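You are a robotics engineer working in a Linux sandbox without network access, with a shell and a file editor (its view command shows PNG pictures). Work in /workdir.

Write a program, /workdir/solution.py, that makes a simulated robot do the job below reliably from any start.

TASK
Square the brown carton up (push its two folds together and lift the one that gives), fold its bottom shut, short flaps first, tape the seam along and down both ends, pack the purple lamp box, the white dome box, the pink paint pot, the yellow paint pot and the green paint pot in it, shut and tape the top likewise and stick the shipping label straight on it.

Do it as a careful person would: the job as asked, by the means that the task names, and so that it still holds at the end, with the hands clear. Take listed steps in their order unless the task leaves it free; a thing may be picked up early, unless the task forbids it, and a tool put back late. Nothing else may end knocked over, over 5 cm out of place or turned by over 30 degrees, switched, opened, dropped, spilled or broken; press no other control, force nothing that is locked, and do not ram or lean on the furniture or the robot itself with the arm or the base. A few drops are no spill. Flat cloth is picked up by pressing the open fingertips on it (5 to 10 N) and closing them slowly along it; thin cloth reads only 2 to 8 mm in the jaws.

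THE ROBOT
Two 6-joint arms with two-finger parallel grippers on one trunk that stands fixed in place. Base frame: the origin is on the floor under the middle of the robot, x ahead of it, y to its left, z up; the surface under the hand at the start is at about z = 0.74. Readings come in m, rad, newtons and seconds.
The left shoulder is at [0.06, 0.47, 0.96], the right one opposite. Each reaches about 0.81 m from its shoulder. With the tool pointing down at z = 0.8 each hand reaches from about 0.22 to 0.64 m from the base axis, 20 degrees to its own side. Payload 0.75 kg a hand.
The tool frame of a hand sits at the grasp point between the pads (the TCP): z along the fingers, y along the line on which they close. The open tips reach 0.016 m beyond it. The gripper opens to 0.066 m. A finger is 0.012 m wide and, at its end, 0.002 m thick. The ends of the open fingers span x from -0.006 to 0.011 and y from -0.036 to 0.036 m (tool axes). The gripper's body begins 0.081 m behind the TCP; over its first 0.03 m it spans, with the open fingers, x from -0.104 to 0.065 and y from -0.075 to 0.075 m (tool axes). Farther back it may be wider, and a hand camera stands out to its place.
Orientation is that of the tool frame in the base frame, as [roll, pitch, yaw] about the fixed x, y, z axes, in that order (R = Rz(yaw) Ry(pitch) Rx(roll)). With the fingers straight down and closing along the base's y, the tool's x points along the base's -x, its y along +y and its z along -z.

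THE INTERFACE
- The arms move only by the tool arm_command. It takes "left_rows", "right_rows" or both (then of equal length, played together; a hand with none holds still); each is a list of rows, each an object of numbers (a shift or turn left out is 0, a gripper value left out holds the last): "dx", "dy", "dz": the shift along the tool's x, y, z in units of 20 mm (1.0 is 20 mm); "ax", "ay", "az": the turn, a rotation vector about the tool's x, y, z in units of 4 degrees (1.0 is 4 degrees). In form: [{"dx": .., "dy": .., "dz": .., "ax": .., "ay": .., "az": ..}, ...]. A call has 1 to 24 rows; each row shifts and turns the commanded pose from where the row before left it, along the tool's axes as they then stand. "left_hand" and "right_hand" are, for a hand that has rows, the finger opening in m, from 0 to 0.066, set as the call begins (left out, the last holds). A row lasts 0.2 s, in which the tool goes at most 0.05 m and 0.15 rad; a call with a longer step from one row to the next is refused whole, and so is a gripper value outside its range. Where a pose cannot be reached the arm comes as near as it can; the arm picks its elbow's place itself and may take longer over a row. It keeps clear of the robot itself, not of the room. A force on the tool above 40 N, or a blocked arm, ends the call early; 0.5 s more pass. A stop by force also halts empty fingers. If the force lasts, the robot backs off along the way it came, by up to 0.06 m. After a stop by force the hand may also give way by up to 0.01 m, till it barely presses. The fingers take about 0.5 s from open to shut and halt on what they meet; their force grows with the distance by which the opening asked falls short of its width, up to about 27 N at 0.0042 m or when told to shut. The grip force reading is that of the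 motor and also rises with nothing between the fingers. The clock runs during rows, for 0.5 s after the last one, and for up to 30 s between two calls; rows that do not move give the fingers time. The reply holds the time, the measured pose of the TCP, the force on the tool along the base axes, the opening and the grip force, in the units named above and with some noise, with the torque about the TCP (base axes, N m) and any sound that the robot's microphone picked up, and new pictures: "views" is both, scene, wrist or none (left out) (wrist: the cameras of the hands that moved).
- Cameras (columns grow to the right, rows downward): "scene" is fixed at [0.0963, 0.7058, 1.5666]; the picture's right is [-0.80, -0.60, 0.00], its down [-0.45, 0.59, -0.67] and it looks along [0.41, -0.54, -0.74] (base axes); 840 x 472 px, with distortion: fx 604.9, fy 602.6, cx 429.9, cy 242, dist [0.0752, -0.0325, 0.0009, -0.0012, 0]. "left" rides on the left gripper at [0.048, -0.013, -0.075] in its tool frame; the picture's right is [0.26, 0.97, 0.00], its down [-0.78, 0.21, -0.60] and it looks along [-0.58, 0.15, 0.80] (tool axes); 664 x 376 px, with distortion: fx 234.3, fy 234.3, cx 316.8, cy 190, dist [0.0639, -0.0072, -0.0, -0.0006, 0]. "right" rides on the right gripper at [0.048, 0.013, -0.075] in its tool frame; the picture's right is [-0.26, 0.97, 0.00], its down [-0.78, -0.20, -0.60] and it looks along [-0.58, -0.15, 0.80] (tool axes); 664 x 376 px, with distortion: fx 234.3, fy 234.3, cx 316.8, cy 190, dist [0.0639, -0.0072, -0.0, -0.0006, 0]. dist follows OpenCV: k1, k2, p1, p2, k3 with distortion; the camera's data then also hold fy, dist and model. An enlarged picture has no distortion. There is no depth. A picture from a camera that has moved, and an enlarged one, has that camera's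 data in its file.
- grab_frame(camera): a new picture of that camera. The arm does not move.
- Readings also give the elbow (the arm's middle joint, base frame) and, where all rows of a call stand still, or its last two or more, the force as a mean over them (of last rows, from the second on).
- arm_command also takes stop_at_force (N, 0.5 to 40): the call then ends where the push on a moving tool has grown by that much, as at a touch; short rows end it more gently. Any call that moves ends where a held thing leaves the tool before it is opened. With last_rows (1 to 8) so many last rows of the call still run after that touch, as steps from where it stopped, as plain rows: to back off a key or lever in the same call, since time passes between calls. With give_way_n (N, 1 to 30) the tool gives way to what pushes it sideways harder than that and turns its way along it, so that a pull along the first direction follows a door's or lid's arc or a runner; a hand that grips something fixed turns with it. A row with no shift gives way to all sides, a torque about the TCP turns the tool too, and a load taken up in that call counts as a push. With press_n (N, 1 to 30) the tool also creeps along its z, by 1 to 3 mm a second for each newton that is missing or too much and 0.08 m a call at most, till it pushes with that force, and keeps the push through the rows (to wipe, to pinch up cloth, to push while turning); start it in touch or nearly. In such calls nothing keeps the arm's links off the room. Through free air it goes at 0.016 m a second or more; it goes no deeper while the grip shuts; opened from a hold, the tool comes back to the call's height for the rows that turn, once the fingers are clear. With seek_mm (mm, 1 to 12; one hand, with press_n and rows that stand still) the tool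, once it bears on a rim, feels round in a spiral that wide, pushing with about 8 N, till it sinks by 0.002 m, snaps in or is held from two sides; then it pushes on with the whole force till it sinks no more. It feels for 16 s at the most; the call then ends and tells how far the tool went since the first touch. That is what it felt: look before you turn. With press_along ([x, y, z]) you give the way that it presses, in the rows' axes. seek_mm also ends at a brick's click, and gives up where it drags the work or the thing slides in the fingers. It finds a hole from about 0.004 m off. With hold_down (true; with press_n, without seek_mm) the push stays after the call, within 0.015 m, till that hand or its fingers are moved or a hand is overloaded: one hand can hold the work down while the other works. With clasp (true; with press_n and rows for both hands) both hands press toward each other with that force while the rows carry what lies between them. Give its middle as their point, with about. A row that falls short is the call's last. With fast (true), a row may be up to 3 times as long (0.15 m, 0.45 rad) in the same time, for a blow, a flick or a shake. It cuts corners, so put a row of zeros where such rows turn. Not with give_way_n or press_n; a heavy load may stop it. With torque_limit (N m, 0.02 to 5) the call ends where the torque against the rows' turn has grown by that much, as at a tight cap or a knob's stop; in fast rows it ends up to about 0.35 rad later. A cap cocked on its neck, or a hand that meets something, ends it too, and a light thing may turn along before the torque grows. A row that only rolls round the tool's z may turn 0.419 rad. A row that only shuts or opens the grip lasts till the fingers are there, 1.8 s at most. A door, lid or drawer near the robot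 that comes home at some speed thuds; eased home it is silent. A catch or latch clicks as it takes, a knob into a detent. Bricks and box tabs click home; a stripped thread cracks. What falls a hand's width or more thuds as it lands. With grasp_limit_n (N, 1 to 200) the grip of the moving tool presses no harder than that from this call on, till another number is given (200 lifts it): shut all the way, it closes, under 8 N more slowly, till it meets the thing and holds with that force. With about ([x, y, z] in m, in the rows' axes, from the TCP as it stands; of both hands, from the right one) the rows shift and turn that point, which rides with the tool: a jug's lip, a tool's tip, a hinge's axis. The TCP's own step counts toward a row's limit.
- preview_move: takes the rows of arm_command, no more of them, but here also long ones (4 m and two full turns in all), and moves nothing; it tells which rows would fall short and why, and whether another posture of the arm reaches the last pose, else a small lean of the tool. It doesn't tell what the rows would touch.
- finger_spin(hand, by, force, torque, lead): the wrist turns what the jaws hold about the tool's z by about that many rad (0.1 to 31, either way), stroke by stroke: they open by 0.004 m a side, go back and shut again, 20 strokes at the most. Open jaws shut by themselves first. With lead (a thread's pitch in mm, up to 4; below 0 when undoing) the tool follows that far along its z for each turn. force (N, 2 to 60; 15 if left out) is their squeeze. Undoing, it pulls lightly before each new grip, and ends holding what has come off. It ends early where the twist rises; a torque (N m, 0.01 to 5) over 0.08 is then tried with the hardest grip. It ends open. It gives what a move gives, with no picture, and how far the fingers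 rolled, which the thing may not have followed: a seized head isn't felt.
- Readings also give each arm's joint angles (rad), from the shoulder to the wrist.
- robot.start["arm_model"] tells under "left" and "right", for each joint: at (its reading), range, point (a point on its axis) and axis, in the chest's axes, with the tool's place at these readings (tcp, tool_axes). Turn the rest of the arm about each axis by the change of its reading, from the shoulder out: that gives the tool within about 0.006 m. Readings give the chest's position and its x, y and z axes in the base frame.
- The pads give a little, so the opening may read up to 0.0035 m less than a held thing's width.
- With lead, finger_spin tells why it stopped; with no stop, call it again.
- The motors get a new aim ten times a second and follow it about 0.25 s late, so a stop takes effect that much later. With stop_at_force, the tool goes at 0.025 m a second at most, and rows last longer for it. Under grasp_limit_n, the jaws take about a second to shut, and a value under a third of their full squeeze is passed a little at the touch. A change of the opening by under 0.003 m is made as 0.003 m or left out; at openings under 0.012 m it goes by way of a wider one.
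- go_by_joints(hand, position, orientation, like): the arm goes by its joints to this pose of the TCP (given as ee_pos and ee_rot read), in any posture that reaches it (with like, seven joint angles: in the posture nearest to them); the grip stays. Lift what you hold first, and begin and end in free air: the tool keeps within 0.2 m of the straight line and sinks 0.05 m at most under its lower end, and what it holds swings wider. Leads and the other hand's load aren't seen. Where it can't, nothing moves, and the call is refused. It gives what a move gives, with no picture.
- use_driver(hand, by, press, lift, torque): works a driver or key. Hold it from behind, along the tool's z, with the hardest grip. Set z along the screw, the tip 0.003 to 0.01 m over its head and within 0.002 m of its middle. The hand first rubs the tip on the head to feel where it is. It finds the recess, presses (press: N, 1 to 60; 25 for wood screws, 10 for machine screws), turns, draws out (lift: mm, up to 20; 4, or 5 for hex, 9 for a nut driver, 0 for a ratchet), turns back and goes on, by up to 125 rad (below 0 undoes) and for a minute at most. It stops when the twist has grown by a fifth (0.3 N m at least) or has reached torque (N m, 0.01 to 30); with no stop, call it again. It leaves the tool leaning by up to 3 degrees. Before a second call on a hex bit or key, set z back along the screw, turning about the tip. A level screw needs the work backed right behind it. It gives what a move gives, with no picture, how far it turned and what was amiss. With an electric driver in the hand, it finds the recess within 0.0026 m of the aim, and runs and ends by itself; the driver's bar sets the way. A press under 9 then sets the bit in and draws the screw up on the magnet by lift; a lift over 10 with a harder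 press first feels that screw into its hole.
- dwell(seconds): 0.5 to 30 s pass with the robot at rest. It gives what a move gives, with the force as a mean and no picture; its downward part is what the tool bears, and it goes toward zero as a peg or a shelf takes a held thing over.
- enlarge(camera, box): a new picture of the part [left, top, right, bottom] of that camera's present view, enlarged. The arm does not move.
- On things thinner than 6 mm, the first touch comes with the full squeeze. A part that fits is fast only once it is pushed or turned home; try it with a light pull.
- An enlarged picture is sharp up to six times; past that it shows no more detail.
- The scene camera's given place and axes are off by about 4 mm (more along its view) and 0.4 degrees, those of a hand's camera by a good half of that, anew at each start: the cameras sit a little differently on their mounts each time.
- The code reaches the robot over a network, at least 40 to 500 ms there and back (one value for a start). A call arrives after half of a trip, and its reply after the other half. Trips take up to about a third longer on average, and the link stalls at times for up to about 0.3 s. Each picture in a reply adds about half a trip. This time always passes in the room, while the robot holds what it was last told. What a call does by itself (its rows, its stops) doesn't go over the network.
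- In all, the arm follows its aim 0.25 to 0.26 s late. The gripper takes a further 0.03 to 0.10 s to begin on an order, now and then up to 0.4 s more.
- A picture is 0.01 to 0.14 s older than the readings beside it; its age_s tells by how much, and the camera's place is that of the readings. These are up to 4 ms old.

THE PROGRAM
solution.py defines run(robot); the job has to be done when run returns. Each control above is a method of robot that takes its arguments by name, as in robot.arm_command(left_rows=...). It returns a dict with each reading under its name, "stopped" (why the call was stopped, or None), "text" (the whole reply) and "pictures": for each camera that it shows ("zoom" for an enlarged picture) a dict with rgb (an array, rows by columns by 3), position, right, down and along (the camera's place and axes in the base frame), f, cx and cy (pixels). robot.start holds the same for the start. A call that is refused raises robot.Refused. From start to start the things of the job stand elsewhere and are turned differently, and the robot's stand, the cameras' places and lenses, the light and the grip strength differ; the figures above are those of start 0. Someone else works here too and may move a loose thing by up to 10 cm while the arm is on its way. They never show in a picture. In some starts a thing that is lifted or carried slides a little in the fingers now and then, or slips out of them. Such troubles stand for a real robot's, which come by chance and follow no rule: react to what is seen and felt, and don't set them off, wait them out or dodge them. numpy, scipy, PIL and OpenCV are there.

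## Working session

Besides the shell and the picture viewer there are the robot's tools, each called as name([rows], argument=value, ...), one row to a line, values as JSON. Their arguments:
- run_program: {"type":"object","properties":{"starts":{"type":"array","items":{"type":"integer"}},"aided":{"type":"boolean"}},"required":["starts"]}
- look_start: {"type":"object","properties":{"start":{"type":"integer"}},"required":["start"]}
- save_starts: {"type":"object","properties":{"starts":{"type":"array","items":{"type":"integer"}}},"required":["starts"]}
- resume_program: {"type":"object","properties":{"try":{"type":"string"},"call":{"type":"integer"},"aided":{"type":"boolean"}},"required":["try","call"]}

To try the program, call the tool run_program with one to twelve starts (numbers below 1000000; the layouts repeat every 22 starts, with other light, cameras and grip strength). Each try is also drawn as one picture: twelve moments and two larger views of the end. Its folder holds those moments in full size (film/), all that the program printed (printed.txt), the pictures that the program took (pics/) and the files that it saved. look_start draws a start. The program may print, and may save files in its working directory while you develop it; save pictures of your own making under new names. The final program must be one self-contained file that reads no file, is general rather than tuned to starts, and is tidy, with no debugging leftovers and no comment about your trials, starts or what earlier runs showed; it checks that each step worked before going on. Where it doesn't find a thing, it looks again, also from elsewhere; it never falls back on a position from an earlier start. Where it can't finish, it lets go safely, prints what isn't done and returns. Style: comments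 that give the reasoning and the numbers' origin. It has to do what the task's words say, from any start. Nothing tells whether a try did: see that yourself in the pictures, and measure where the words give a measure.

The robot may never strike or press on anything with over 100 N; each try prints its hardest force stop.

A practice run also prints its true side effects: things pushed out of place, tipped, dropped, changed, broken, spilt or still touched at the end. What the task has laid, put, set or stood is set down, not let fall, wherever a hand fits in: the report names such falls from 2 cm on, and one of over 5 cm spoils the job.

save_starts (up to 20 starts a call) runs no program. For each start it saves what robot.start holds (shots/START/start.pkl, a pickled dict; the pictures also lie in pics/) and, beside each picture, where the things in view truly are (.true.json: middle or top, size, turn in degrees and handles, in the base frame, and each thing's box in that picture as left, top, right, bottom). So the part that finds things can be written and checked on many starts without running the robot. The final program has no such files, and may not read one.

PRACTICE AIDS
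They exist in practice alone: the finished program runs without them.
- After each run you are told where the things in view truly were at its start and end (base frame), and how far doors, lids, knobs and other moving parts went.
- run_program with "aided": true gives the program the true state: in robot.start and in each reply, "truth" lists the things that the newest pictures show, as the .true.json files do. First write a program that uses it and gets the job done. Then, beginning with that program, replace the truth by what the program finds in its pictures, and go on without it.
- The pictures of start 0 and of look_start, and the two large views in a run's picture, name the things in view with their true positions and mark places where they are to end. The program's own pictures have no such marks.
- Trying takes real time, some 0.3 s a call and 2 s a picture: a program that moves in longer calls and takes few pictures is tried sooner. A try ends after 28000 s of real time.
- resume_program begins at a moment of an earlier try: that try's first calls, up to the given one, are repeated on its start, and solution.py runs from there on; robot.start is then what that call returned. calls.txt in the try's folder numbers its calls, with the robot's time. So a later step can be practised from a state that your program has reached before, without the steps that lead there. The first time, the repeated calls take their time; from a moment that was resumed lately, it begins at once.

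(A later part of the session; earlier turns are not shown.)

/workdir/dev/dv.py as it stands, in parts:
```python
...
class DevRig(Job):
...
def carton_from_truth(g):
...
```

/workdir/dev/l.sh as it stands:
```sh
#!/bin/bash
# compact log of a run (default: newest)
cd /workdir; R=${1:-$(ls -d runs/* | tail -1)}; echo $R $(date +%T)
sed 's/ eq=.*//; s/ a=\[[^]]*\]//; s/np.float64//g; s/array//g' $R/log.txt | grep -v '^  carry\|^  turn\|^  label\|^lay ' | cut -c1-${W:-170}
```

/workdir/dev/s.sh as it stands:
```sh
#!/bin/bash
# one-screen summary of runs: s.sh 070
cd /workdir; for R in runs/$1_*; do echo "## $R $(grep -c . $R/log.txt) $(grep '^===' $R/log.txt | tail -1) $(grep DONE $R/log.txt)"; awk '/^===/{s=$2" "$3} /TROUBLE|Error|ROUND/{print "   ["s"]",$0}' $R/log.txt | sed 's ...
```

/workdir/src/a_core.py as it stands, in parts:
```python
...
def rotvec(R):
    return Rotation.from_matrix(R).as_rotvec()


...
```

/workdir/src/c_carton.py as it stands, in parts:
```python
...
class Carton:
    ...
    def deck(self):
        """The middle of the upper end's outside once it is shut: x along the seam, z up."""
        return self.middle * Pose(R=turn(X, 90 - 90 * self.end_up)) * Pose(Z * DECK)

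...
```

run_program(starts=[11,0,2,14], aided=true)

```text
start 11: the program ran to its end; ended at 501 s after 167 calls; force stops 0; side effects: parcel gun is still touched; picture: runs/070_start11/film.png
truly, at the start (base frame, m): brown carton middle [0.48, 0.085, 0.742], turned -90.0 degrees; purple lamp box middle [0.445, -0.481, 0.756], turned 147.0 degrees; brown carton inside top [0.435, 0.085, 0.828], turned -90.0 degrees; white dome box middle [0.313, -0.424, 0.76], turned 169.0 degrees; pink paint pot middle [0.404, 0.252, 0.76], turned 4.0 degrees; yellow paint pot middle [0.43, 0.347, 0.76], turned -136.0 degrees; green paint pot middle [0.457, 0.494, 0.76], turned -67.0 degrees; shipping label middle [0.555, 0.34, 0.815], turned -90.0 degrees; brown carton back bottom flap middle [0.386, -0.085, 0.752], turned to 0.0 degrees (shut 90.0, open 0.0); brown carton left bottom flap middle [0.39, 0.12, 0.749], turned to 0.0 degrees (shut 90.0, open 0.0); label feeder middle [0.581, 0.34, 0.777], turned -90.0 degrees; brown carton right bottom flap middle [0.39, -0.12, 0.745], turned to -0.0 degrees (shut 90.0, open 0.0); brown carton left wall middle [0.48, 0.12, 0.749], turned to 2.0 degrees (shut 90.0, open 0.0); brown carton front bottom flap middle [0.386, 0.085, 0.742], turned to 0.0 degrees (shut 90.0, open 0.0); brown carton back wall middle [0.48, -0.085, 0.752], turned to 178.0 degrees (shut 90.0, open 0.0); brown carton right wall middle [0.48, -0.12, 0.745], turned to 2.0 degrees (shut 90.0, open 0.0)
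truly, at the end (base frame, m): brown carton middle [0.374, -0.015, 0.876], turned -43.0 degrees; purple lamp box middle [0.445, -0.481, 0.756], turned 147.0 degrees; white dome box middle [0.313, -0.424, 0.76], turned 169.0 degrees; pink paint pot middle [0.332, 0.304, 0.76], turned 5.0 degrees; yellow paint pot middle [0.43, 0.347, 0.76], turned -136.0 degrees; green paint pot middle [0.457, 0.494, 0.76], turned -67.0 degrees; shipping label middle [0.555, 0.34, 0.815], turned -90.0 degrees; red tape gun middle [0.545, -0.137, 1.18], turned 11.0 degrees; brown carton front bottom flap middle [0.398, 0.01, 0.953], turned to 53.5 degrees (shut 90.0, open 0.0); brown carton right bottom flap middle [0.494, -0.007, 0.921], turned to 92.9 degrees (shut 90.0, open 0.0); brown carton back bottom flap middle [0.474, 0.082, 0.953], turned to 53.5 degrees (shut 90.0, open 0.0); brown carton right wall middle [0.525, -0.038, 0.876], turned to 87.7 degrees (shut 90.0, open 0.0); brown carton left wall middle [0.347, 0.13, 0.876], turned to 87.7 degrees (shut 90.0, open 0.0); brown carton left bottom flap middle [0.378, 0.099, 0.921], turned to 92.9 degrees (shut 90.0, open 0.0); label feeder middle [0.581, 0.34, 0.777], turned -90.0 degrees; brown carton back wall middle [0.498, 0.107, 0.876], turned to 92.3 degrees (shut 90.0, open 0.0)
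truly, parts that move: brown carton back bottom flap turns from 90 (shut) to 0 (open) degrees: 0 at the start, -2.4 to 90.4 on the way, 53.5 at the end; brown carton left bottom flap turns from 90 (shut) to 0 (open) degrees: 0 at the start, 0 to 152.9 on the way, 92.9 at the end; brown carton right bottom flap turns from 90 (shut) to 0 (open) degrees: -0 at the start, -0 to 152.5 on the way, 92.9 at the end; brown carton left wall turns from 90 (shut) to 0 (open) degrees: 2 at the start, 2 to 93.9 on the way, 87.7 at the end; brown carton front bottom flap turns from 90 (shut) to 0 (open) degrees: 0 at the start, 0 to 90.4 on the way, 53.5 at the end; brown carton back wall turns from 90 (shut) to 0 (open) degrees: 178 at the start, 45 to 178 on the way, 92.3 at the end; brown carton right wall turns from 90 (shut) to 0 (open) degrees: 2 at the start, 2 to 135 on the way, 87.7 at the end; brown carton left top flap turns from 90 (shut) to 0 (open) degrees: 0 at the start, 0 to 0 on the way, -0 at the end
/workdir/dev/dv.py:124: RuntimeWarning: Mean of empty slice.
  a,b=np.array(a),np.array(b); R=Rotation.align_vectors(b-b.mean(0),a-a.mean(0))[0].as_matrix()
  ret = ret.dtype.type(ret / rcount)
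Trouble: a move was stopped (stopped in row 10 (left hand): the held thing left the tool; the commanded pose is now the measured one).
EXC Refused: it found no way there; nothing moved

start 0: the program ran to its end; ended at 248 s after 89 calls; force stops 0; side effects: none; picture: runs/070_start0/film.png
truly, at the start (base frame, m): brown carton middle [0.455, 0.058, 0.742], turned -84.0 degrees; purple lamp box middle [0.366, -0.296, 0.756], turned -73.0 degrees; brown carton inside top [0.41, 0.053, 0.828], turned -84.0 degrees; white dome box middle [0.5, -0.526, 0.76], turned 24.0 degrees; pink paint pot middle [0.328, 0.239, 0.76], turned -178.0 degrees; yellow paint pot middle [0.508, 0.505, 0.76], turned -12.0 degrees; green paint pot middle [0.382, 0.375, 0.76], turned -149.0 degrees; shipping label middle [0.489, 0.288, 0.815], turned -83.0 degrees; brown carton back bottom flap middle [0.379, -0.121, 0.752], turned to 0.0 degrees (shut 90.0, open 0.0); brown carton back wall middle [0.472, -0.111, 0.752], turned to 178.0 degrees (shut 90.0, open 0.0); brown carton front bottom flap middle [0.361, 0.048, 0.742], turned to 0.0 degrees (shut 90.0, open 0.0); brown carton left bottom flap middle [0.362, 0.083, 0.749], turned to 0.0 degrees (shut 90.0, open 0.0); brown carton left wall middle [0.451, 0.093, 0.749], turned to 2.0 degrees (shut 90.0, open 0.0); brown carton back top flap middle [0.566, -0.102, 0.752], turned to 0.0 degrees (shut 90.0, open 0.0); brown carton front top flap middle [0.548, 0.067, 0.742], turned to 0.0 degrees (shut 90.0, open 0.0); label feeder middle [0.515, 0.291, 0.777], turned -83.0 degrees
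truly, at the end (base frame, m): brown carton middle [0.463, -0.028, 0.742], turned -82.0 degrees; purple lamp box middle [0.347, -0.368, 0.756], turned -60.0 degrees; brown carton inside top [0.418, -0.035, 0.828], turned -82.0 degrees; white dome box middle [0.5, -0.526, 0.76], turned 24.0 degrees; pink paint pot middle [0.335, 0.471, 0.76], turned -138.0 degrees; yellow paint pot middle [0.508, 0.505, 0.76], turned -12.0 degrees; green paint pot middle [0.382, 0.375, 0.76], turned -149.0 degrees; shipping label middle [0.489, 0.288, 0.815], turned -83.0 degrees; brown carton right bottom flap middle [0.404, -0.244, 0.745], turned to -0.0 degrees (shut 90.0, open 0.0); brown carton back bottom flap middle [0.395, -0.21, 0.752], turned to 0.0 degrees (shut 90.0, open 0.0); brown carton right wall middle [0.493, -0.231, 0.745], turned to 2.0 degrees (shut 90.0, open 0.0); red tape gun middle [0.602, -0.363, 0.769], turned 11.0 degrees; brown carton back wall middle [0.488, -0.196, 0.752], turned to 178.0 degrees (shut 90.0, open 0.0)
truly, parts that move: brown carton back bottom flap turns from 90 (shut) to 0 (open) degrees: 0 at the start, 0 to 0 on the way, 0 at the end; brown carton back wall turns from 90 (shut) to 0 (open) degrees: 178 at the start, 178 to 178 on the way, 178 at the end; brown carton front bottom flap turns from 90 (shut) to 0 (open) degrees: 0 at the start, 0 to 0.1 on the way, 0.1 at the end; brown carton left bottom flap turns from 90 (shut) to 0 (open) degrees: 0 at the start, 0 to 0 on the way, 0 at the end; brown carton left wall turns from 90 (shut) to 0 (open) degrees: 2 at the start, 2 to 2 on the way, 2 at the end; brown carton back top flap turns from 90 (shut) to 0 (open) degrees: 0 at the start, 0 to 0 on the way, -0 at the end; brown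 carton front top flap turns from 90 (shut) to 0 (open) degrees: 0 at the start, 0 to 0.1 on the way, 0.1 at the end; brown carton left top flap turns from 90 (shut) to 0 (open) degrees: 0 at the start, 0 to 0 on the way, 0 at the end
Trouble: the carton is not as it should be.
Trouble: the carton is not as it should be.
Trouble: the carton is not as it should be.
EXC dv.Trouble: the carton is not as it should be

start 2: the program ran to its end; ended at 332 s after 139 calls; force stops 3, the hardest at 40 N; side effects: none; picture: runs/070_start2/film.png
truly, at the start (base frame, m): brown carton middle [0.37, 0.013, 0.742], turned -81.0 degrees; purple lamp box middle [0.306, -0.344, 0.756], turned -106.0 degrees; brown carton inside top [0.325, 0.006, 0.828], turned -81.0 degrees; white dome box middle [0.304, -0.583, 0.76], turned -85.0 degrees; pink paint pot middle [0.445, 0.306, 0.76], turned 92.0 degrees; yellow paint pot middle [0.284, 0.485, 0.76], turned -89.0 degrees; green paint pot middle [0.377, 0.206, 0.76], turned -167.0 degrees; shipping label middle [0.587, 0.2, 0.815], turned -65.0 degrees; brown carton left wall middle [0.364, 0.048, 0.749], turned to 2.0 degrees (shut 90.0, open 0.0); brown carton left top flap middle [0.453, 0.062, 0.749], turned to 0.0 degrees (shut 90.0, open 0.0); brown carton back bottom flap middle [0.304, -0.17, 0.752], turned to 0.0 degrees (shut 90.0, open 0.0); brown carton back wall middle [0.397, -0.155, 0.752], turned to 178.0 degrees (shut 90.0, open 0.0); brown carton left bottom flap middle [0.275, 0.033, 0.749], turned to 0.0 degrees (shut 90.0, open 0.0); brown carton front top flap middle [0.462, 0.028, 0.742], turned to 0.0 degrees (shut 90.0, open 0.0); brown carton front bottom flap middle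 [0.277, -0.002, 0.742], turned to 0.0 degrees (shut 90.0, open 0.0); brown carton back top flap middle [0.489, -0.139, 0.752], turned to 0.0 degrees (shut 90.0, open 0.0)
truly, at the end (base frame, m): brown carton middle [0.384, 0.127, 0.742], turned -77.0 degrees; purple lamp box middle [0.288, -0.378, 0.756], turned -90.0 degrees; brown carton inside top [0.341, 0.117, 0.828], turned -77.0 degrees; white dome box middle [0.304, -0.583, 0.76], turned -85.0 degrees; pink paint pot middle [0.445, 0.306, 0.76], turned 92.0 degrees; green paint pot middle [0.311, 0.349, 0.76], turned -145.0 degrees; shipping label middle [0.587, 0.2, 0.815], turned -65.0 degrees; brown carton right wall middle [0.432, -0.072, 0.745], turned to 2.0 degrees (shut 90.0, open 0.0); brown carton left wall middle [0.376, 0.162, 0.749], turned to 2.0 degrees (shut 90.0, open 0.0); brown carton back wall middle [0.424, -0.038, 0.752], turned to 178.0 degrees (shut 90.0, open 0.0); brown carton right top flap middle [0.519, -0.051, 0.745], turned to 0.0 degrees (shut 90.0, open 0.0); brown carton left top flap middle [0.464, 0.182, 0.749], turned to -0.0 degrees (shut 90.0, open 0.0); brown carton left bottom flap middle [0.289, 0.141, 0.749], turned to 0.1 degrees (shut 90.0, open 0.0); brown carton back top flap middle [0.515, -0.016, 0.752], turned to 0.0 degrees (shut 90.0, open 0.0); brown carton back bottom flap middle [0.332, -0.06, 0.752], turned to 0.1 degrees (shut 90.0, open 0.0); brown carton front top flap middle [0.476, 0.149, 0.742], turned to 0.3 degrees (shut 90.0, open 0.0)
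truly, parts that move: brown carton left wall turns from 90 (shut) to 0 (open) degrees: 2 at the start, 2 to 62.5 on the way, 2 at the end; brown carton left top flap turns from 90 (shut) to 0 (open) degrees: 0 at the start, 0 to 0 on the way, -0 at the end; brown carton back bottom flap turns from 90 (shut) to 0 (open) degrees: 0 at the start, 0 to 0.1 on the way, 0.1 at the end; brown carton back wall turns from 90 (shut) to 0 (open) degrees: 178 at the start, 117.5 to 178 on the way, 178 at the end; brown carton left bottom flap turns from 90 (shut) to 0 (open) degrees: 0 at the start, 0 to 0.2 on the way, 0.1 at the end; brown carton front top flap turns from 90 (shut) to 0 (open) degrees: 0 at the start, 0 to 0.8 on the way, 0.3 at the end; brown carton front bottom flap turns from 90 (shut) to 0 (open) degrees: 0 at the start, 0 to 0.2 on the way, 0.1 at the end; brown carton back top flap turns from 90 (shut) to 0 (open) degrees: 0 at the start, 0 to 0 on the way, 0 at the end
Trouble: a move was stopped (stopped in row 12 (left hand): the force on the tool passed its limit at 40 N (the readings are from after the stop); the commanded pose is now the measured one).
Trouble: a move was stopped (stopped in row 12 (left hand): the force on the tool passed its limit at 40 N (the readings are from after the stop); the commanded pose is now the measured one).
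Trouble: a move was stopped (stopped in row 12 (left hand): the force on the tool passed its limit at 40 N (the readings are from after the stop); the commanded pose is now the measured one).
EXC dv.Trouble: a move was stopped (stopped in row 12 (left hand): the force on the tool passed its limit at 40 N (the readings are from after the stop); the commanded pose is now the measured one)

start 14: the program ran to its end; ended at 278 s after 114 calls; force stops 0; side effects: none; picture: runs/070_start14/film.png
truly, at the start (base frame, m): brown carton middle [0.461, -0.016, 0.742], turned -74.0 degrees; purple lamp box middle [0.374, -0.372, 0.756], turned 80.0 degrees; brown carton inside top [0.419, -0.029, 0.828], turned -74.0 degrees; white dome box middle [0.411, -0.52, 0.76], turned -127.0 degrees; pink paint pot middle [0.545, 0.371, 0.76], turned 33.0 degrees; yellow paint pot middle [0.477, 0.191, 0.76], turned -132.0 degrees; green paint pot middle [0.487, 0.466, 0.76], turned 47.0 degrees; shipping label middle [0.595, 0.208, 0.815], turned -90.0 degrees; brown carton left bottom flap middle [0.365, -0.007, 0.749], turned to 0.0 degrees (shut 90.0, open 0.0); brown carton left wall middle [0.451, 0.018, 0.749], turned to 2.0 degrees (shut 90.0, open 0.0); brown carton front bottom flap middle [0.371, -0.042, 0.742], turned to 0.0 degrees (shut 90.0, open 0.0); brown carton back bottom flap middle [0.419, -0.205, 0.752], turned to 0.0 degrees (shut 90.0, open 0.0); brown carton left top flap middle [0.538, 0.043, 0.749], turned to 0.0 degrees (shut 90.0, open 0.0); brown carton front top flap middle [0.551, 0.01, 0.742], turned to 0.0 degrees (shut 90.0, open 0.0); label feeder middle [0.621, 0.208, 0.777], turned -90.0 degrees; brown carton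 back wall middle [0.509, -0.179, 0.752], turned to 178.0 degrees (shut 90.0, open 0.0)
truly, at the end (base frame, m): brown carton middle [0.484, -0.03, 0.742], turned -74.0 degrees; purple lamp box middle [0.374, -0.432, 0.756], turned 79.0 degrees; white dome box middle [0.411, -0.52, 0.76], turned -127.0 degrees; pink paint pot middle [0.545, 0.371, 0.76], turned 33.0 degrees; yellow paint pot middle [0.446, 0.307, 0.76], turned -121.0 degrees; green paint pot middle [0.487, 0.466, 0.76], turned 47.0 degrees; shipping label middle [0.595, 0.208, 0.815], turned -90.0 degrees; brown carton right bottom flap middle [0.435, -0.185, 0.827], turned to -0.0 degrees (shut 90.0, open 0.0); brown carton back bottom flap middle [0.402, -0.083, 0.912], turned to 1.6 degrees (shut 90.0, open 0.0); brown carton left wall middle [0.455, 0.074, 0.828], turned to 80.3 degrees (shut 90.0, open 0.0); brown carton left top flap middle [0.541, 0.099, 0.828], turned to -0.0 degrees (shut 90.0, open 0.0); brown carton left bottom flap middle [0.368, 0.049, 0.828], turned to -0.0 degrees (shut 90.0, open 0.0)
truly, parts that move: brown carton left bottom flap turns from 90 (shut) to 0 (open) degrees: 0 at the start, 0 to 0 on the way, -0 at the end; brown carton left wall turns from 90 (shut) to 0 (open) degrees: 2 at the start, 2 to 93.9 on the way, 80.3 at the end; brown carton front bottom flap turns from 90 (shut) to 0 (open) degrees: 0 at the start, 0 to 1.6 on the way, 1.2 at the end; brown carton back bottom flap turns from 90 (shut) to 0 (open) degrees: 0 at the start, 0 to 11.4 on the way, 1.6 at the end; brown carton left top flap turns from 90 (shut) to 0 (open) degrees: 0 at the start, 0 to 0 on the way, -0 at the end; brown carton front top flap turns from 90 (shut) to 0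 (open) degrees: 0 at the start, 0 to 0.1 on the way, 0.1 at the end; brown carton back wall turns from 90 (shut) to 0 (open) degrees: 178 at the start, 45 to 178 on the way, 99.7 at the end; brown carton right bottom flap turns from 90 (shut) to 0 (open) degrees: -0 at the start, -0 to -0 on the way, -0 at the end
Trouble: the lamp is not in the right hand as it should be.
Trouble: the lamp was moved.
Trouble: the carton is not as it should be.
Trouble: the carton is not as it should be.
Trouble: the carton is not as it should be.
EXC dv.Trouble: the carton is not as it should be
```

```bash
cd /workdir; dev/s.sh 070; dev/l.sh runs/070_start11 | grep -v '^   [lr] p=\|^\[\|^flap\|SAVED' | sed -n '4,200p' | cut -c1-190
```

```text
## runs/070_start0 101 === 0 square n 25 clock 69.6 
   [0 square] TROUBLE 87 the carton is not as it should be square:188 see_carton:185
   [0 square] TROUBLE 88 the carton is not as it should be look_round:227 see_carton:185
   [0 square] TROUBLE 89 the carton is not as it should be look_round:227 see_carton:185
## runs/070_start11 200 === 4 tape n 120 clock 383.2 
   [2 fold_short_flaps]    ROUND pink 98 moved None true [ 5. -2.  0.]
   [2 fold_short_flaps]    ROUND yellow 98 moved None true [-2. -0.  0.]
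   [3 fold_long_flaps]    ROUND yellow 111 moved None true [-2. -0.  0.]
   [4 tape]    ROUND pink 128 moved [6. 0. 0.] true [ 5. -2.  0.]
   [4 tape] TROUBLE 159 a move was stopped (stopped in row 10 (left hand): the held thing left the tool; the commanded pose is now the measured one) tape:90 hold_down:38 
## runs/070_start14 149 === 2 fold_short_flaps n 110 clock 273.1 
   [0 square]    ROUND lamp 28 moved None true [-0. -1.  0.]
   [0 square] TROUBLE 35 the lamp is not in the right hand as it should be square:181 clear:103 carry:59 holds:46
   [0 square]    ROUND lamp 41 moved None true [  1. -62.   0.]
   [0 square] TROUBLE 49 the lamp was moved square:181 clear:103 carry:54 see_thing:220
   [0 square]    ROUND lamp 52 moved None true [-1.  0.  0.]
   [1 stand_up]    ROUND lamp 101 moved None true [-1.  0.  0.]
   [2 fold_short_flaps] TROUBLE 112 the carton is not as it should be look_round:227 see_carton:185
   [2 fold_short_flaps] TROUBLE 113 the carton is not as it should be look_round:227 see_carton:185
## runs/070_start2 160 === 0 square n 25 clock 68.3 
   [0 square]    ROUND yellow 28 moved None true [2. 2. 0.]
   [0 square] TROUBLE 90 a move was stopped (stopped in row 12 (left hand): the force on the tool passed its limit at 40 N (the readings are from after the stop); the com
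   [0 square]    ROUND yellow 101 moved None true [2. 2. 0.]
   [0 square] TROUBLE 116 a move was stopped (stopped in row 12 (left hand): the force on the tool passed its limit at 40 N (the readings are from after the stop); the co
   [0 square]    ROUND yellow 127 moved None true [2. 2. 0.]
   [0 square] TROUBLE 135 a move was stopped (stopped in row 12 (left hand): the force on the tool passed its limit at 40 N (the readings are from after the stop); the co
  0.001  -0.0014  0.0003 -0.0004  0.0068  0.0046 -0.0015  0.0002 -0.0017 -0.0011  0.001   0.0044  0.0007 -0.0006 -0.0556]
bias [ 0.0009 -0.0006  0.    ] 0.2833888881639117
=== 0 square n 25 clock 73.1
   SAW n=26 misfit=0.006 moved=1 mid=[0.481 0.    0.747] open=2.0  no truth
squaring -0.015 -0.045 0.0 0.4 1.5276147914044036
clear pink [0.4068 0.2507 0.76  ] [0.3284 0.305  0.76  ] 0.38162573757901214
   SAW pink 30 [-0.  -0.3  0. ] err (([ 1.8, -1. ,  0. ]), (5.2))
   HELD pink gripped n=35/35 w=0.0465 in tool=[ 6.  1. 21.] tilt=0 yaw=4.0
   HELD pink lifted n=36/36 w=0.0465 in tool=[ 6.  1. 21.] tilt=1 yaw=4.0
   HELD pink over n=37/37 w=0.0465 in tool=[ 6.  1. 21.] tilt=0 yaw=5.0
   HELD pink placed n=42/42 w=0.0465 in tool=[ 6.  0. 21.] tilt=1 yaw=5.0 deck=[302. -18.  98.]
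   SAW n=48 misfit=0.012 moved=0 mid=[0.481 0.001 0.747] open=2.0  | err=[ 0.1  1.3 -0. ] [ 0.   0.  -0.3] true open=2 
   SAW n=52 misfit=0.014 moved=8 mid=[ 0.47  -0.038  0.747] open=2.0  | err=[ 0.2  0.6 -0. ] [ 0.   0.  -0.3] true open=2 
squaring 0.0 0.0 0.0 0.4 0.3301620343846049
   SAW n=57 misfit=0.015 moved=0 mid=[ 0.47  -0.038  0.747] open=2.0  | err=[-0.   0.9 -0. ] [ 0.  -0.  -0.3] true open=2 
level {'left': (5.541626268978916e-07), 'right': (0.0011889699339059367)}
height 1.06 0.7445861469076149
height -1.3 0.7441655199126063
height -0.11 0.744301120224346
   CARTON  n=68: c=[0.471, 0.046, 0.742] yaw=-90.0 tilt=0 Bb=0 Lb=0 Rb=-0 Lt=0 Rt=-0 Bw=172 Lw=8 Rw=8
nearer 0.006299167756614488
   CARTON  n=69: c=[0.471, 0.043, 0.743] yaw=-90.0 tilt=0 Bb=0 Lb=0 Rb=-0 Lt=0 Rt=-0 Bw=159 Lw=21 Rw=21
   CARTON  n=70: c=[0.475, -0.012, 0.745] yaw=-91.0 tilt=2 Bb=0 Lb=0 Rb=-0 Bt=0 Lt=0 Bw=91 Lw=89 Rw=89
   CARTON  n=76: c=[0.475, -0.023, 0.742] yaw=-90.0 tilt=0 Bb=0 Fb=0 Rb=-0 Bt=0 Ft=0 Rt=-0 Bw=45 Rw=135
   CARTON  n=78: c=[0.475, -0.029, 0.742] yaw=-90.0 tilt=0 Bb=0 Fb=0 Rb=-0 Bt=0 Ft=0 Rt=-0 Bw=70 Rw=110
   SAW n=81 misfit=0.007 moved=6 mid=[ 0.476 -0.023  0.829] open=93.9  | err=[0.6 1.5 0.2] [ 0.1  0.2 -0.5] true open=94 
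=== 1 stand_up -1 n 81 clock 239.5
   SAW n=82 misfit=0.007 moved=0 mid=[ 0.476 -0.023  0.829] open=93.9  | err=[0.6 1.5 0.2] [ 0.1  0.2 -0.5] true open=94 
stand left 1.1559476940096163
route 0.009 3
   SAW n=87 misfit=0.007 moved=0 mid=[ 0.476 -0.023  0.829] open=93.9  | err=[0.6 1.5 0.5] [ 0.   0.  -0.5] true open=94 
   CARTON  n=89: c=[0.475, -0.029, 0.742] yaw=-90.0 tilt=0 Bb=2 Fb=0 Lb=-0 Rb=-0 Bt=0 Bw=87 Lw=93 Rw=93
   CARTON  n=91: c=[0.326, -0.083, 0.886] yaw=-48.0 tilt=87 Bb=-2 Fb=0 Lb=-0 Rb=-0 Bt=0 Bw=89 Lw=91 Rw=91
pinch 0.0024
   CARTON  n=92: c=[0.322, -0.083, 0.877] yaw=-48.0 tilt=90 Bb=0 Fb=0 Lb=-0 Rb=-0 Bt=0 Bw=91 Lw=89 Rw=89
=== 2 fold_short_flaps n 94 clock 273.2
   SAW n=96 misfit=0.010 moved=8 mid=[ 0.389 -0.022  0.876] open=89.5 f-1=0 b-1=1 | err=[ 0.7  2.7 -0.1] [-0.   0.  -0.4] true open=89 0 0
   ROUND pink 98 moved None true [ 5. -2.  0.]
   ROUND yellow 98 moved None true [-2. -0.  0.]
   SAW n=101 misfit=0.012 moved=2 mid=[ 0.388 -0.024  0.876] open=89.4 f-1=1 b-1=-0 | err=[ 0.2  1.3 -0.3] [-0.   0.  -0.8] true open=89 0 0
lags [5.9 8.3] [0. 0.]
lags [ 0.6 -2.3] [5.9 8.3]
   CARTON  n=104: c=[0.323, -0.082, 0.876] yaw=-47.0 tilt=90 Fb=0 Lb=153 Rb=152 Lt=-0 Rt=-0 Bw=91 Lw=89 Rw=89
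=== 3 fold_long_flaps n 106 clock 325.8
   SAW n=109 misfit=0.008 moved=1 mid=[ 0.388 -0.022  0.876] open=88.9 f-1=1 b-1=1 | err=[ 0.3  3.2 -0.1] [-0.   0.1 -0.4] true open=89 0 0
   ROUND yellow 111 moved None true [-2. -0.  0.]
   SAW n=117 misfit=0.009 moved=0 mid=[ 0.388 -0.022  0.876] open=89.1 f-1=1 b-1=1 | err=[ 0.5  3.2 -0.2] [ 0.  -0.  -0.5] true open=89 0 0
lags [7.4 6.7] [0. 0.]
   CARTON  n=118: c=[0.324, -0.078, 0.876] yaw=-47.0 tilt=90 Bb=88 Fb=90 Lb=93 Rb=93 Ft=-0 Bw=92 Lw=88 Rw=88
=== 4 tape n 120 clock 383.2
   SAW n=126 misfit=0.014 moved=3 mid=[ 0.389 -0.019  0.876] open=88.9 f-1=51 b-1=55 | err=[ 0.6  3.8 -0.2] [ 0.   0.  -1.1] true open=88 53 53
   ROUND pink 128 moved [6. 0. 0.] true [ 5. -2.  0.]
hold 0.5358983848622452 (0.05, 0, 0) [-0.5   -0.    -0.866] [ 1.0214  0.34    1.5781 -0.1372  0.7116  0.2601]
   SAW n=130 misfit=0.013 moved=0 mid=[ 0.389 -0.019  0.876] open=88.9 f-1=52 b-1=56 | err=[ 0.5  3.9 -0.2] [-0.  -0.  -1.1] true open=88 53 53
pressed left [-0.8 -0.8 -1.4]
   CARTON  n=132: c=[0.322, -0.078, 0.877] yaw=-47.0 tilt=90 Bb=90 Fb=90 Lb=93 Rb=93 Lt=-0 Bw=92 Lw=88 Rw=88
gun -9 1.2668523884556577 [ 0.2633  0.6042  1.7551 -0.0949  0.5814 -2.8147]
   SAW gun 135 [ 1.6 -0.9  0. ] err (([1.4, 1.2, 0. ]), (0.1))
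   HELD gun gripped n=137/137 w=0.022 in tool=[ 41. -18.   5.] tilt=0 yaw=4.0
  [  -0.136   -0.022 -157.       5.       0.   ] n=147 roller=[-139.5   -2.8  -19.2] pitch=-156 t6=-0.35 F=[-9. -6. -9.] gunc=[ 3. -0.  4.] w=0.0217 C=[0.323, -0.077, 0.8
  [  -0.136   -0.019 -157.       7.       0.   ] n=148 roller=[-139.    -1.5  -17.8] pitch=-156 t6=-0.45 F=[-11.  -4.  -8.] gunc=[ 4. -1.  4.] w=0.0217 C=[0.323, -0.077, 
  [  -0.136   -0.016 -157.       9.       0.   ] n=149 roller=[-137.8   -1.6  -14.5] pitch=-156 t6=-0.50 F=[-12.  -4.  -9.] gunc=[ 3. -2.  4.] w=0.022 C=[0.322, -0.077, 0
  [  -0.136   -0.013 -157.      11.       0.   ] n=150 roller=[-136.3   -1.3  -10.6] pitch=-156 t6=-0.56 F=[-13.  -5.  -9.] gunc=[ 2. -2.  3.] w=0.022 C=[0.322, -0.077, 0
  [  -0.136    0.008 -145.       5.       0.   ] n=151 roller=[-128.8   -1.6   19.7] pitch=-146 t6=-0.15 F=[-5. -5. -6.] gunc=[ 3. -3.  4.] w=0.022 C=[0.322, -0.077, 0.87
  [  -0.108    0.019 -108.       0.       0.   ] n=153 roller=[-107.     0.1   22.7] pitch=-108 t6=-0.09 F=[-3. -6. -4.] gunc=[ 3. -1.  4.] w=0.0217 C=[0.322, -0.077, 0.8
  [ -0.102   0.012 -98.      0.     -7.   ] n=154 roller=[-104.6   -0.3   17.8] pitch=-97 t6=-0.41 F=[-2. -6. -0.] gunc=[ 3. -1.  5.] w=0.0217 C=[0.323, -0.077, 0.876] -4
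  [ -0.03    0.018 -90.      0.     -7.   ] n=156 roller=[-31.5   1.9  16.6] pitch=-89 t6=-0.27 F=[-0.  5. -2.] gunc=[ 3. -2.  4.] w=0.0217 C=[0.323, -0.077, 0.876] -47.0
hold 0.966211515352174 (0.02, -0.064, 0) [-0.3265  0.4897 -0.8084] [0.6516 0.5773 1.2439 0.6413 1.136  1.1575]
   call 158 stopped in row 10 (left hand): the held thing left the tool; the commanded pose is now the measured one ['stopped in row 10 (left hand): the held thing left t
TROUBLE 159 a move was stopped (stopped in row 10 (left hand): the held thing left the tool; the commanded pose is now the measured one) tape:90 hold_down:38 press_on:25 
   CARTON  n=159: c=[0.374, -0.015, 0.876] yaw=-43.0 tilt=90 Bb=74 Fb=54 Lb=93 Rb=93 Bw=92 Lw=88 Rw=88
Traceback (most recent call last):
  File "/workdir/src/p_job.py", line 36, in attempt
    return step(*arguments)
  File "/workdir/src/l_tape.py", line 90, in tape
    self.hold_down("left", [(x, y, 0) for x in (0.02, 0.05, 0.08) for y in (-0.052, -0.064)], 0.0, 16,
    ~~~~~~~~~~~~~~^^^^^^^^^^^^^^^^^^^^^^^^^^^^^^^^^^^^^^^^^^^^^^^^^^^^^^^^^^^^^^^^^^^^^^^^^^^^^^^^^^^^
  File "/workdir/src/j_turn.py", line 38, in hold_down
    self.press_on(hand, self.carton.deck, places, opening, force, clear_of, height, shut, loose)
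    ~~~~~~~~~~~~~^^^^^^^^^^^^^^^^^^^^^^^^^^^^^^^^^^^^^^^^^^^^^^^^^^^^^^^^^^^^^^^^^^^^^^^^^^^^^^^
  File "/workdir/src/j_turn.py", line 25, in press_on
    self.go(hand, above, opening)
    ~~~~~~~^^^^^^^^^^^^^^^^^^^^^^
  File "/workdir/src/g_cell.py", line 95, in go
    self.travel(hand, way, speed=speed, spin=spin, widths={hand: opening})
    ~~~~~~~~~~~^^^^^^^^^^^^^^^^^^^^^^^^^^^^^^^^^^^^^^^^^^^^^^^^^^^^^^^^^^^
  File "/workdir/src/b_rig.py", line 154, in travel
    self.move(**{hand: plain}, **options)
    ~~~~~~~~~^^^^^^^^^^^^^^^^^^^^^^^^^^^^
  File "/workdir/src/b_rig.py", line 181, in move
    return self.play(tracks, widths, **options)
           ~~~~~~~~~^^^^^^^^^^^^^^^^^^^^^^^^^^^
  File "/workdir/src/b_rig.py", line 132, in play
    self.after_stop(tracks, reply)
    ~~~~~~~~~~~~~~~^^^^^^^^^^^^^^^
  File "/workdir/src/b_rig.py", line 140, in after_stop
    raise Trouble(f"a move was stopped ({reply['stopped'] or 'out of reach'})")
dv.Trouble: a move was stopped (stopped in row 10 (left hand): the held thing left the tool; the commanded pose is now the measured one)

During handling of the above exception, another exception occurred:

Traceback (most recent call last):
  File "/workdir/dev/dv.py", line 168, in run
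    try: f(robot)
         ~^^^^^^^
  File "solution.py", line 6, in run
    g.survey(); g.set_bias(); log('bias',g.bias,g.edge); work(g)
                                                         ~~~~^^^
  File "/workdir/dev/dv.py", line 188, in work
    g.k=k; t0=time.process_time(); log(f'=== {k} {st[0].__name__}',*st[1:],'n',g.n,'clock',g.reply['clock']); g.attempt(*st)
                                                                                                              ~~~~~~~~~^^^^^
  File "/workdir/src/p_job.py", line 40, in attempt
    self.withdraw()
    ~~~~~~~~~~~~~^^
  File "/workdir/src/p_job.py", line 26, in withdraw
    self.put_gun_back()
    ~~~~~~~~~~~~~~~~~^^
  File "/workdir/src/l_tape.py", line 57, in put_gun_back
    self.go("right", arm.solve(grip.shifted(Z * 0.07), on), speed=0.12, spin=25)
    ~~~~~~~^^^^^^^^^^^^^^^^^^^^^^^^^^^^^^^^^^^^^^^^^^^^^^^^^^^^^^^^^^^^^^^^^^^^^
  File "/workdir/src/g_cell.py", line 95, in go
    self.travel(hand, way, speed=speed, spin=spin, widths={hand: opening})
    ~~~~~~~~~~~^^^^^^^^^^^^^^^^^^^^^^^^^^^^^^^^^^^^^^^^^^^^^^^^^^^^^^^^^^^
  File "/workdir/src/b_rig.py", line 151, in travel
    self.jump(hand, between_ends)
    ~~~~~~~~~^^^^^^^^^^^^^^^^^^^^
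  File "/workdir/src/b_rig.py", line 113, in jump
    self.call("go_by_joints", hand=hand, position=target.p.tolist(), like=like.tolist(),
    ~~~~~~~~~^^^^^^^^^^^^^^^^^^^^^^^^^^^^^^^^^^^^^^^^^^^^^^^^^^^^^^^^^^^^^^^^^^^^^^^^^^^
  File "/workdir/dev/dv.py", line 22, in call
    r=Rig.call(s,name,**a); s.n+=1
  File "/workdir/src/b_rig.py", line 89, in call
    reply = getattr(self.robot, name)(**arguments)
Refused: it found no way there; nothing moved
```

```bash
cd /workdir && grep -c rip runs/070_start11/log.txt; grep -n 'call ' runs/070_start11/log.txt | grep -v SAVED | cut -c1-150 | head; grep -h 'roller\|rip\|snap' runs/062_start11/log.txt | cut -c1-150 | head -14; echo; grep -h 'roller\|rip\|snap' runs/056_start11/log.txt | cut -c1-150 | head -8; ls runs/070_start11/film
```

```text
3
125:   call 158 stopped in row 10 (left hand): the held thing left the tool; the commanded pose is now the measured one ['stopped in row 10 (left hand
131:Traceback (most recent call last):
163:Traceback (most recent call last):
   call 302 None ['heard: rip']
  [  -0.136   -0.022 -157.       5.       0.   ] n=302 roller=[-135.    -1.6  -23.5] pitch=-157 t6=-0.13 F=[-6. -3. -9.] gunc=[-2.  3.  5.] w=0.0217 C
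   call 303 None ['heard: rip']
  [  -0.135    0.008 -145.       5.       0.   ] n=303 roller=[-125.7   -2.1   10.1] pitch=-146 t6=0.00 F=[-4. -6. -9.] gunc=[-2.  2.  4.] w=0.0217 C=
  [  -0.107    0.019 -108.       0.       0.   ] n=305 roller=[-106.8   -1.7   17.8] pitch=-108 t6=-0.05 F=[-2. -7. -5.] gunc=[-3.  2.  3.] w=0.0217 C
   call 306 None ['heard: rip']
  [ -0.101   0.012 -98.      0.     -7.   ] n=306 roller=[-106.1   -0.7    9.9] pitch=-97 t6=0.09 F=[-1. -6. -3.] gunc=[-4.  2.  2.] w=0.0217 C=[0.441
   call 307 None ['heard: rip, rip']
  [ -0.03   0.01 -90.     0.    -7.  ] n=307 roller=[-34.6   0.7   9.2] pitch=-89 t6=-0.08 F=[-1. -4. -1.] gunc=[-4.  1.  2.] w=0.0217 C=[0.441, 0.066
   call 312 None ['heard: rip, rip']
   call 313 None ['heard: rip, rip']
  [  0.112   0.01  -64.      0.     -7.   ] n=313 roller=[112.1   0.9   6.7] pitch=-64 t6=-0.37 F=[-4.  4.  2.] gunc=[-5. -1. -0.] w=0.0217 C=[0.441, 
  [  0.144  -0.01  -28.      0.      0.   ] n=315 roller=[143.8   1.5 -10.1] pitch=-28 t6=-0.24 F=[-3.  4. -3.] gunc=[-4. -3. -1.] w=0.0217 C=[0.441, 
   call 316 None ['heard: rip']

  pre n=91 roller=[-158.     1.   -25.8] pitch=-157 t6=0.11 F=[ 5.  5. -2.] gunc=[2. 1. 5.] w=0.0217 C=[0.327, -0.081, 0.877] -47.0
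   call 92 None ['heard: rip']
  [  -0.136   -0.022 -157.       5.       0.   ] n=92 roller=[-138.2   -0.5  -24.5] pitch=-157 t6=-0.17 F=[-9. -6. -8.] gunc=[3. 1. 5.] w=0.0217 C=[0.
   call 93 None ['heard: rip']
  [  -0.138    0.008 -145.       5.       0.   ] n=93 roller=[-130.7    1.9   11.8] pitch=-147 t6=0.09 F=[-5. -4. -7.] gunc=[3. 1. 5.] w=0.0217 C=[0.3
  [  -0.11     0.019 -108.       0.       0.   ] n=95 roller=[-109.5    0.6   16.8] pitch=-108 t6=-0.12 F=[-3. -7. -4.] gunc=[1. 1. 3.] w=0.0217 C=[0.
   call 96 None ['heard: rip']
  [ -0.104   0.012 -98.      0.     -7.   ] n=96 roller=[-106.4   -0.8   15.2] pitch=-98 t6=0.33 F=[-2. -6.  2.] gunc=[1. 1. 3.] w=0.0217 C=[0.327, -0
00_0s.png
01_15s.png
02_45s.png
03_65s.png
04_121s.png
05_143s.png
06_181s.png
07_229s.png
08_289s.png
09_345s.png
10_433s.png
11_501s.png
```

View /workdir/runs/070_start11/film.png

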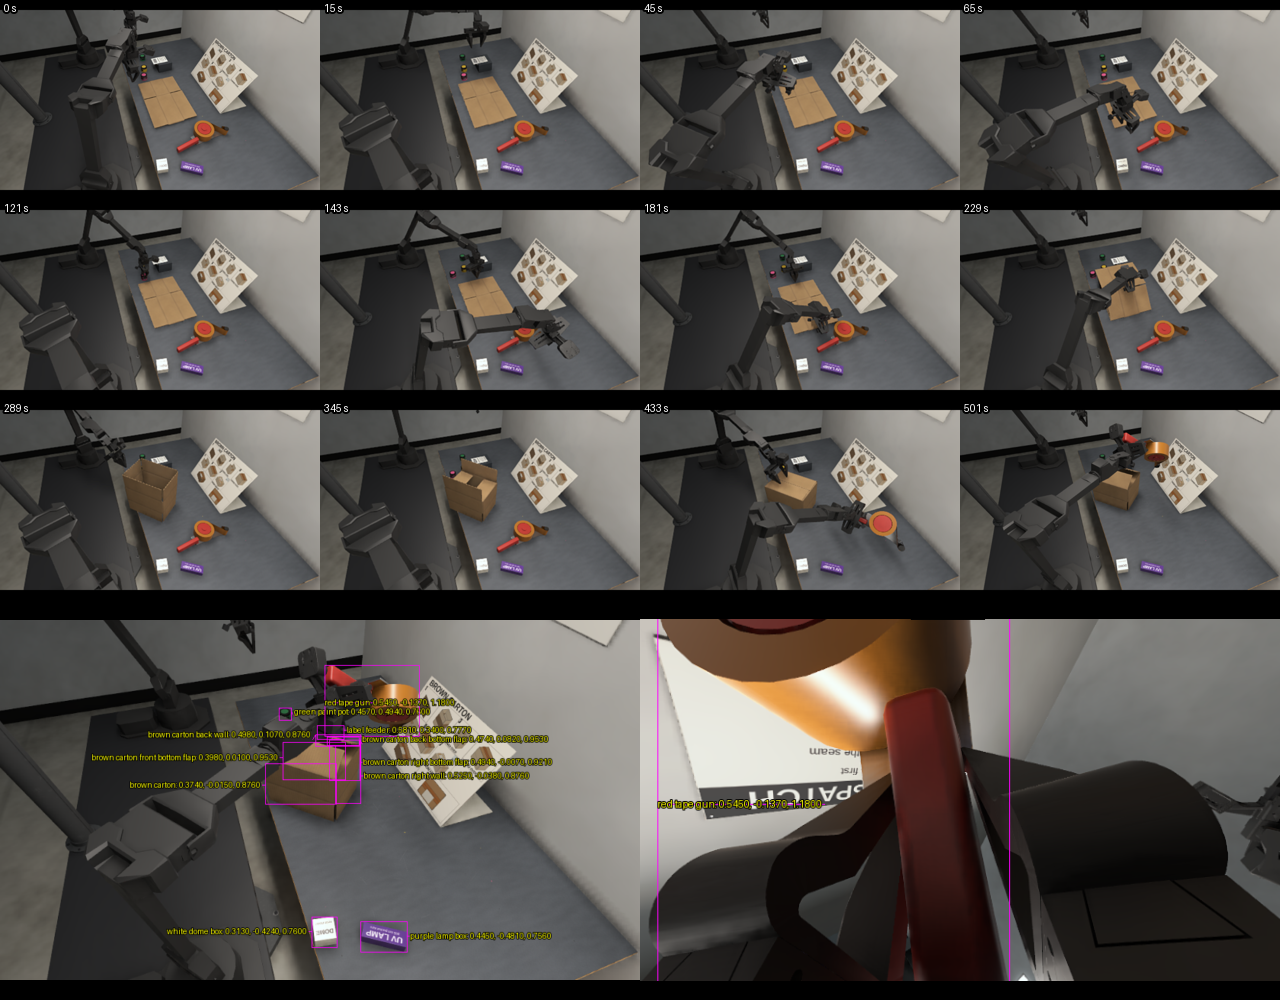

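```bash
cd /workdir && for r in 052 053 054 055; do echo "# $r"; grep -h 'roller=\|rip\|snap' runs/${r}_start11/log.txt | sed 's/ w=.*//; s/  */ /g; s/call [0-9]* None//' | cut -c1-125 | head -14; done; ls runs | sed -n '42,51p' | tr '\n' ' '
```

```text
# 052
 lift n=89 roller=[-480.5 28.2 -107. ] pitch=-1 tau=[-0.61 1.27 3.62 0.41 -0.57 -0.09] gunc=[ 1. -3. 2.]
 pre n=91 roller=[-161.9 3.3 -55.6] pitch=-122 tau=[-0.69 1.22 3.96 -1.11 -0.51 -0.05] gunc=[1. 2. 4.]
 settled n=94 roller=[-158.8 -0. -48.1] pitch=-122 tau=[ 0.65 -1.51 2.69 0.8 0.06 -0.02] gunc=[0. 1. 3.]
 touch n=95 roller=[-136.5 -4.8 -48.4] pitch=-122 tau=[ 1.16 1.17 -7.88 1.6 1.3 -0.1 ] gunc=[1. 1. 4.]
 2 n=96 roller=[-136.5 -5.3 -48.4] pitch=-122 tau=[ 0.07 1.1 -5.65 3.86 1.45 -0.45] gunc=[-0. 2. 4.]
 4 n=97 roller=[-135.4 -5.2 -46.9] pitch=-122 tau=[-1.03 0.47 -4.7 4.22 1.41 -0.67] gunc=[2. 1. 4.]
 6 n=98 roller=[-133.6 -4.7 -45.8] pitch=-123 tau=[-2.13 0.4 -5.02 3.43 1.74 -0.75] gunc=[1. 1. 4.]
 3 n=100 roller=[-131.3 -4.5 -31.2] pitch=-122 tau=[-1.88 2.78 -6.55 2.69 1.1 -0.7 ] gunc=[1. 0. 3.]
 6 n=101 roller=[-131. -4.7 -4.2] pitch=-119 tau=[-2.14 2.78 -7.08 2.65 0.73 -0.71] gunc=[0. 0. 3.]
 11 n=102 roller=[-126.1 -1.7 3.3] pitch=-98 tau=[-0.14 1.12 -5.46 4.18 0.42 -0.33] gunc=[-1. -1. 2.]
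  ['heard: rip']
  ['heard: rip, rip']
 17 n=104 roller=[-18.9 -1.5 14.8] pitch=-83 tau=[ 1.35 -2.63 -9.73 2.99 0.39 -0.13] gunc=[ 3. -1. -1.]
# 053
 pre n=96 roller=[-154.8 -0.9 -63.5] pitch=-152 t6=-0.14 F=[ 4. 5. -2.] gunc=[1. 3. 5.]
 touch n=97 roller=[-139.2 -2.4 -63. ] pitch=-152 t6=-0.17 F=[-6. -4. -8.] gunc=[2. 2. 4.]
 (-0.06, 5) n=98 roller=[-138.8 -2. -62.9] pitch=-152 t6=-0.39 F=[-8. -4. -6.] gunc=[2. 2. 4.]
 (-0.05, 5) n=99 roller=[-137.3 -1. -54.7] pitch=-152 t6=-0.39 F=[-7. -4. -9.] gunc=[1. 0. 3.]
 (-0.05, 8) n=100 roller=[-137.2 -1.2 -52.9] pitch=-152 t6=-0.48 F=[-9. -2. -7.] gunc=[2. 0. 4.]
 (-0.04, 8) n=101 roller=[-136.5 -2.3 -44.8] pitch=-152 t6=-0.58 F=[-9. -3. -9.] gunc=[2. 0. 4.]
 (-0.04, 12) n=102 roller=[-134.7 -2.3 -43.1] pitch=-152 t6=-0.61 F=[-13. -3. -8.] gunc=[1. 1. 2.]
  ['heard: rip']
 (-0.02, 12) n=103 roller=[-132.8 -1.9 -22.2] pitch=-153 t6=-0.53 F=[-9. 0. -8.] gunc=[ 1. -1. 3.]
# 054
 (-0.136, -0.007, -145, 12) n=105 roller=[-129. -2.2 -5.2] pitch=-147 t6=-0.59 F=[-13. -6. -7.] gunc=[-0. -2. 2.]
  ['heard: rip']
 (np.float64(-0.133), np.float64(0.003), -138, 10) n=106 roller=[-126.5 -2.5 4.2] pitch=-140 t6=-0.49 F=[-10. -7. -7.] gunc=[
 (np.float64(-0.126), np.float64(0.009), -130, 8) n=107 roller=[-122.7 -1. 3.7] pitch=-130 t6=-0.58 F=[-8. -5. -6.] gunc=[-1.
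 (-0.117, 0.012, -122, 7) n=108 roller=[-121. 0.5 -3.2] pitch=-120 t6=-0.35 F=[-6. -7. -5.] gunc=[-1. -2. 2.]
 (-0.105, 0.012, -114, 10) n=109 roller=[-122.5 2. -14.9] pitch=-109 t6=-0.37 F=[-4. -6. -6.] gunc=[-1. 0. 2.]
  ['heard: rip']
 (-0.08, 0.012, -104, 10) n=110 roller=[-115.2 3.4 -14.5] pitch=-97 t6=-0.96 F=[-8. -6. -5.] gunc=[-2. -2. 1.]
  ['heard: rip, rip']
 mid n=112 roller=[-0.8 -3.8 10.8] pitch=-87 t6=0.14 F=[-2. 4. 5.] gunc=[ -7. -12. -3.]
# 055
 pre n=96 roller=[-158.9 -1.2 -47.1] pitch=-150 t6=-0.11 F=[ 4. 3. -2.] gunc=[2. 2. 4.]
 [ -0.136 -0.045 -150. 4. 0. ] n=97 roller=[-138.1 -2.7 -46.6] pitch=-150 t6=-0.33 F=[-8. -4. -8.] gunc=[2. 1. 4.]
 [ -0.138 -0.007 -150. 4. 0. ] n=98 roller=[-137.4 -1.2 -8.8] pitch=-150 t6=-0.23 F=[-3. 0. -9.] gunc=[2. 1. 4.]
 [ -0.126 0.019 -128. 0. 0. ] n=99 roller=[-125.5 -1.3 15.4] pitch=-128 t6=-0.14 F=[-3. -5. -6.] gunc=[2. 1. 3.]
 [ -0.11 0.017 -108. 0. 0. ] n=100 roller=[-107.8 -1.8 16.4] pitch=-108 t6=-0.05 F=[-3. -7. -4.] gunc=[1. 2. 2.]
  ['heard: rip']
 [ -0.104 0.012 -98. 0. -4. ] n=102 roller=[-103.3 -1.5 14.4] pitch=-98 t6=-0.00 F=[-2. -6. -0.] gunc=[0. 0. 2.]
  ['heard: rip, rip']
  ['heard: rip, rip']
 [ 0.02 0.014 -82. 0. -4. ] n=104 roller=[-8.5 -2.4 12.1] pitch=-80 t6=-0.26 F=[-15. 10. -1.] gunc=[-1. -1. -1.]
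042_start11 043_start11 044_start11 045_start11 046_start11 047_start11 048_start11 049_start11 050_start11 051_start11 
```

```bash
cd /workdir && grep SAVED runs/070_start11/log.txt | tail -3; grep SAVED runs/062_start11/log.txt runs/056_start11/log.txt | cut -c1-80; cat > dev/t1.py <<'EOF'
import sys; sys.path.insert(0,'/workdir/dev')
from dv import *
for f in sys.argv[1:]:
    st=pickle.load(open(f,'rb')); g=DevRig.__new__(DevRig); g.__dict__.update(st); SHOULDER.update(st.get('shoulder',READ_SHOULDER))
    t=g.T['red tape gun']; D=g.carton.deck.inv(); G=D*g.at('right')*g.gun_held
    print(f,{k:v for k,v in t.items() if k!='name'})
    try: C=carton_from_truth(g); print('  carton err',np.round(D(C.deck.p)*1000,1),np.round(np.degrees(rotvec(D.R@C.deck.R)),1))
    except Exception as e: print(e)
    print('  believed centre',np.round(G.p*1000,1),'true',np.round(D(t['centre'])*1000,1),'handle in believed gun frame',np.round(G.inv()(D(t['handles'][0]))*1000,1),'centre',np.round(G.inv()(D(t['centre']))*1000,1),'roller',np.round(G(ROLLER)*1000,1),'offset',np.round(np.degrees(g.right.offset),2))
EOF
python3 dev/t1.py runs/070_start11/c146.pkl runs/070_start11/c15[67].pkl runs/056_start11/pre.pkl runs/062_start11/{pre,hop}.pkl
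```

```text
SAVED fold_long_flaps_-1_0 after call 111
SAVED tape_-1_0 after call 128
SAVED pre after call 146
runs/062_start11/log.txt:SAVED roof after call 281 /workdir/runs/062_start11
runs/062_start11/log.txt:SAVED pre after call 301 /workdir/runs/062_start11
runs/062_start11/log.txt:SAVED hop after call 311 /workdir/runs/062_start11
runs/062_start11/log.txt:SAVED taped after call 336 /workdir/runs/062_start11
runs/056_start11/log.txt:SAVED pre after call 91 /workdir/runs/056_start11
runs/056_start11/log.txt:SAVED mid after call 99 /workdir/runs/056_start11
runs/056_start11/log.txt:SAVED hop after call 103 /workdir/runs/056_start11
runs/070_start11/c146.pkl {'centre': [0.593, -0.243, 0.902], 'size': [0.307, 0.125, 0.058], 'yaw': 122.0, 'tilt': 93, 'foot_top_z': [0.785, 1.019], 'handles': [[0.634, -0.312, 0.953]], 'n': 146}
  carton err [0.2 1.7 0.6] [-0.2  0.3  1.4]
  believed centre [-307.     1.4  -24.9] true [-302.8   -2.7  -27. ] handle in believed gun frame [-87.6 -16.5  12. ] centre [ 4.6  0.3 -4.1] roller [-157.     2.1  -28.7] offset [-0.83 -0.12 -0.04  2.39  0.8  -2.64]Traceback (most recent call last):
  File "/workdir/dev/t1.py", line 4, in <module>
    st=pickle.load(open(f,'rb')); g=DevRig.__new__(DevRig); g.__dict__.update(st); SHOULDER.update(st.get('shoulder',READ_SHOULDER))
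                   ~~~~^^^^^^^^
FileNotFoundError: [Errno 2] No such file or directory: 'runs/070_start11/c15[67].pkl'
```

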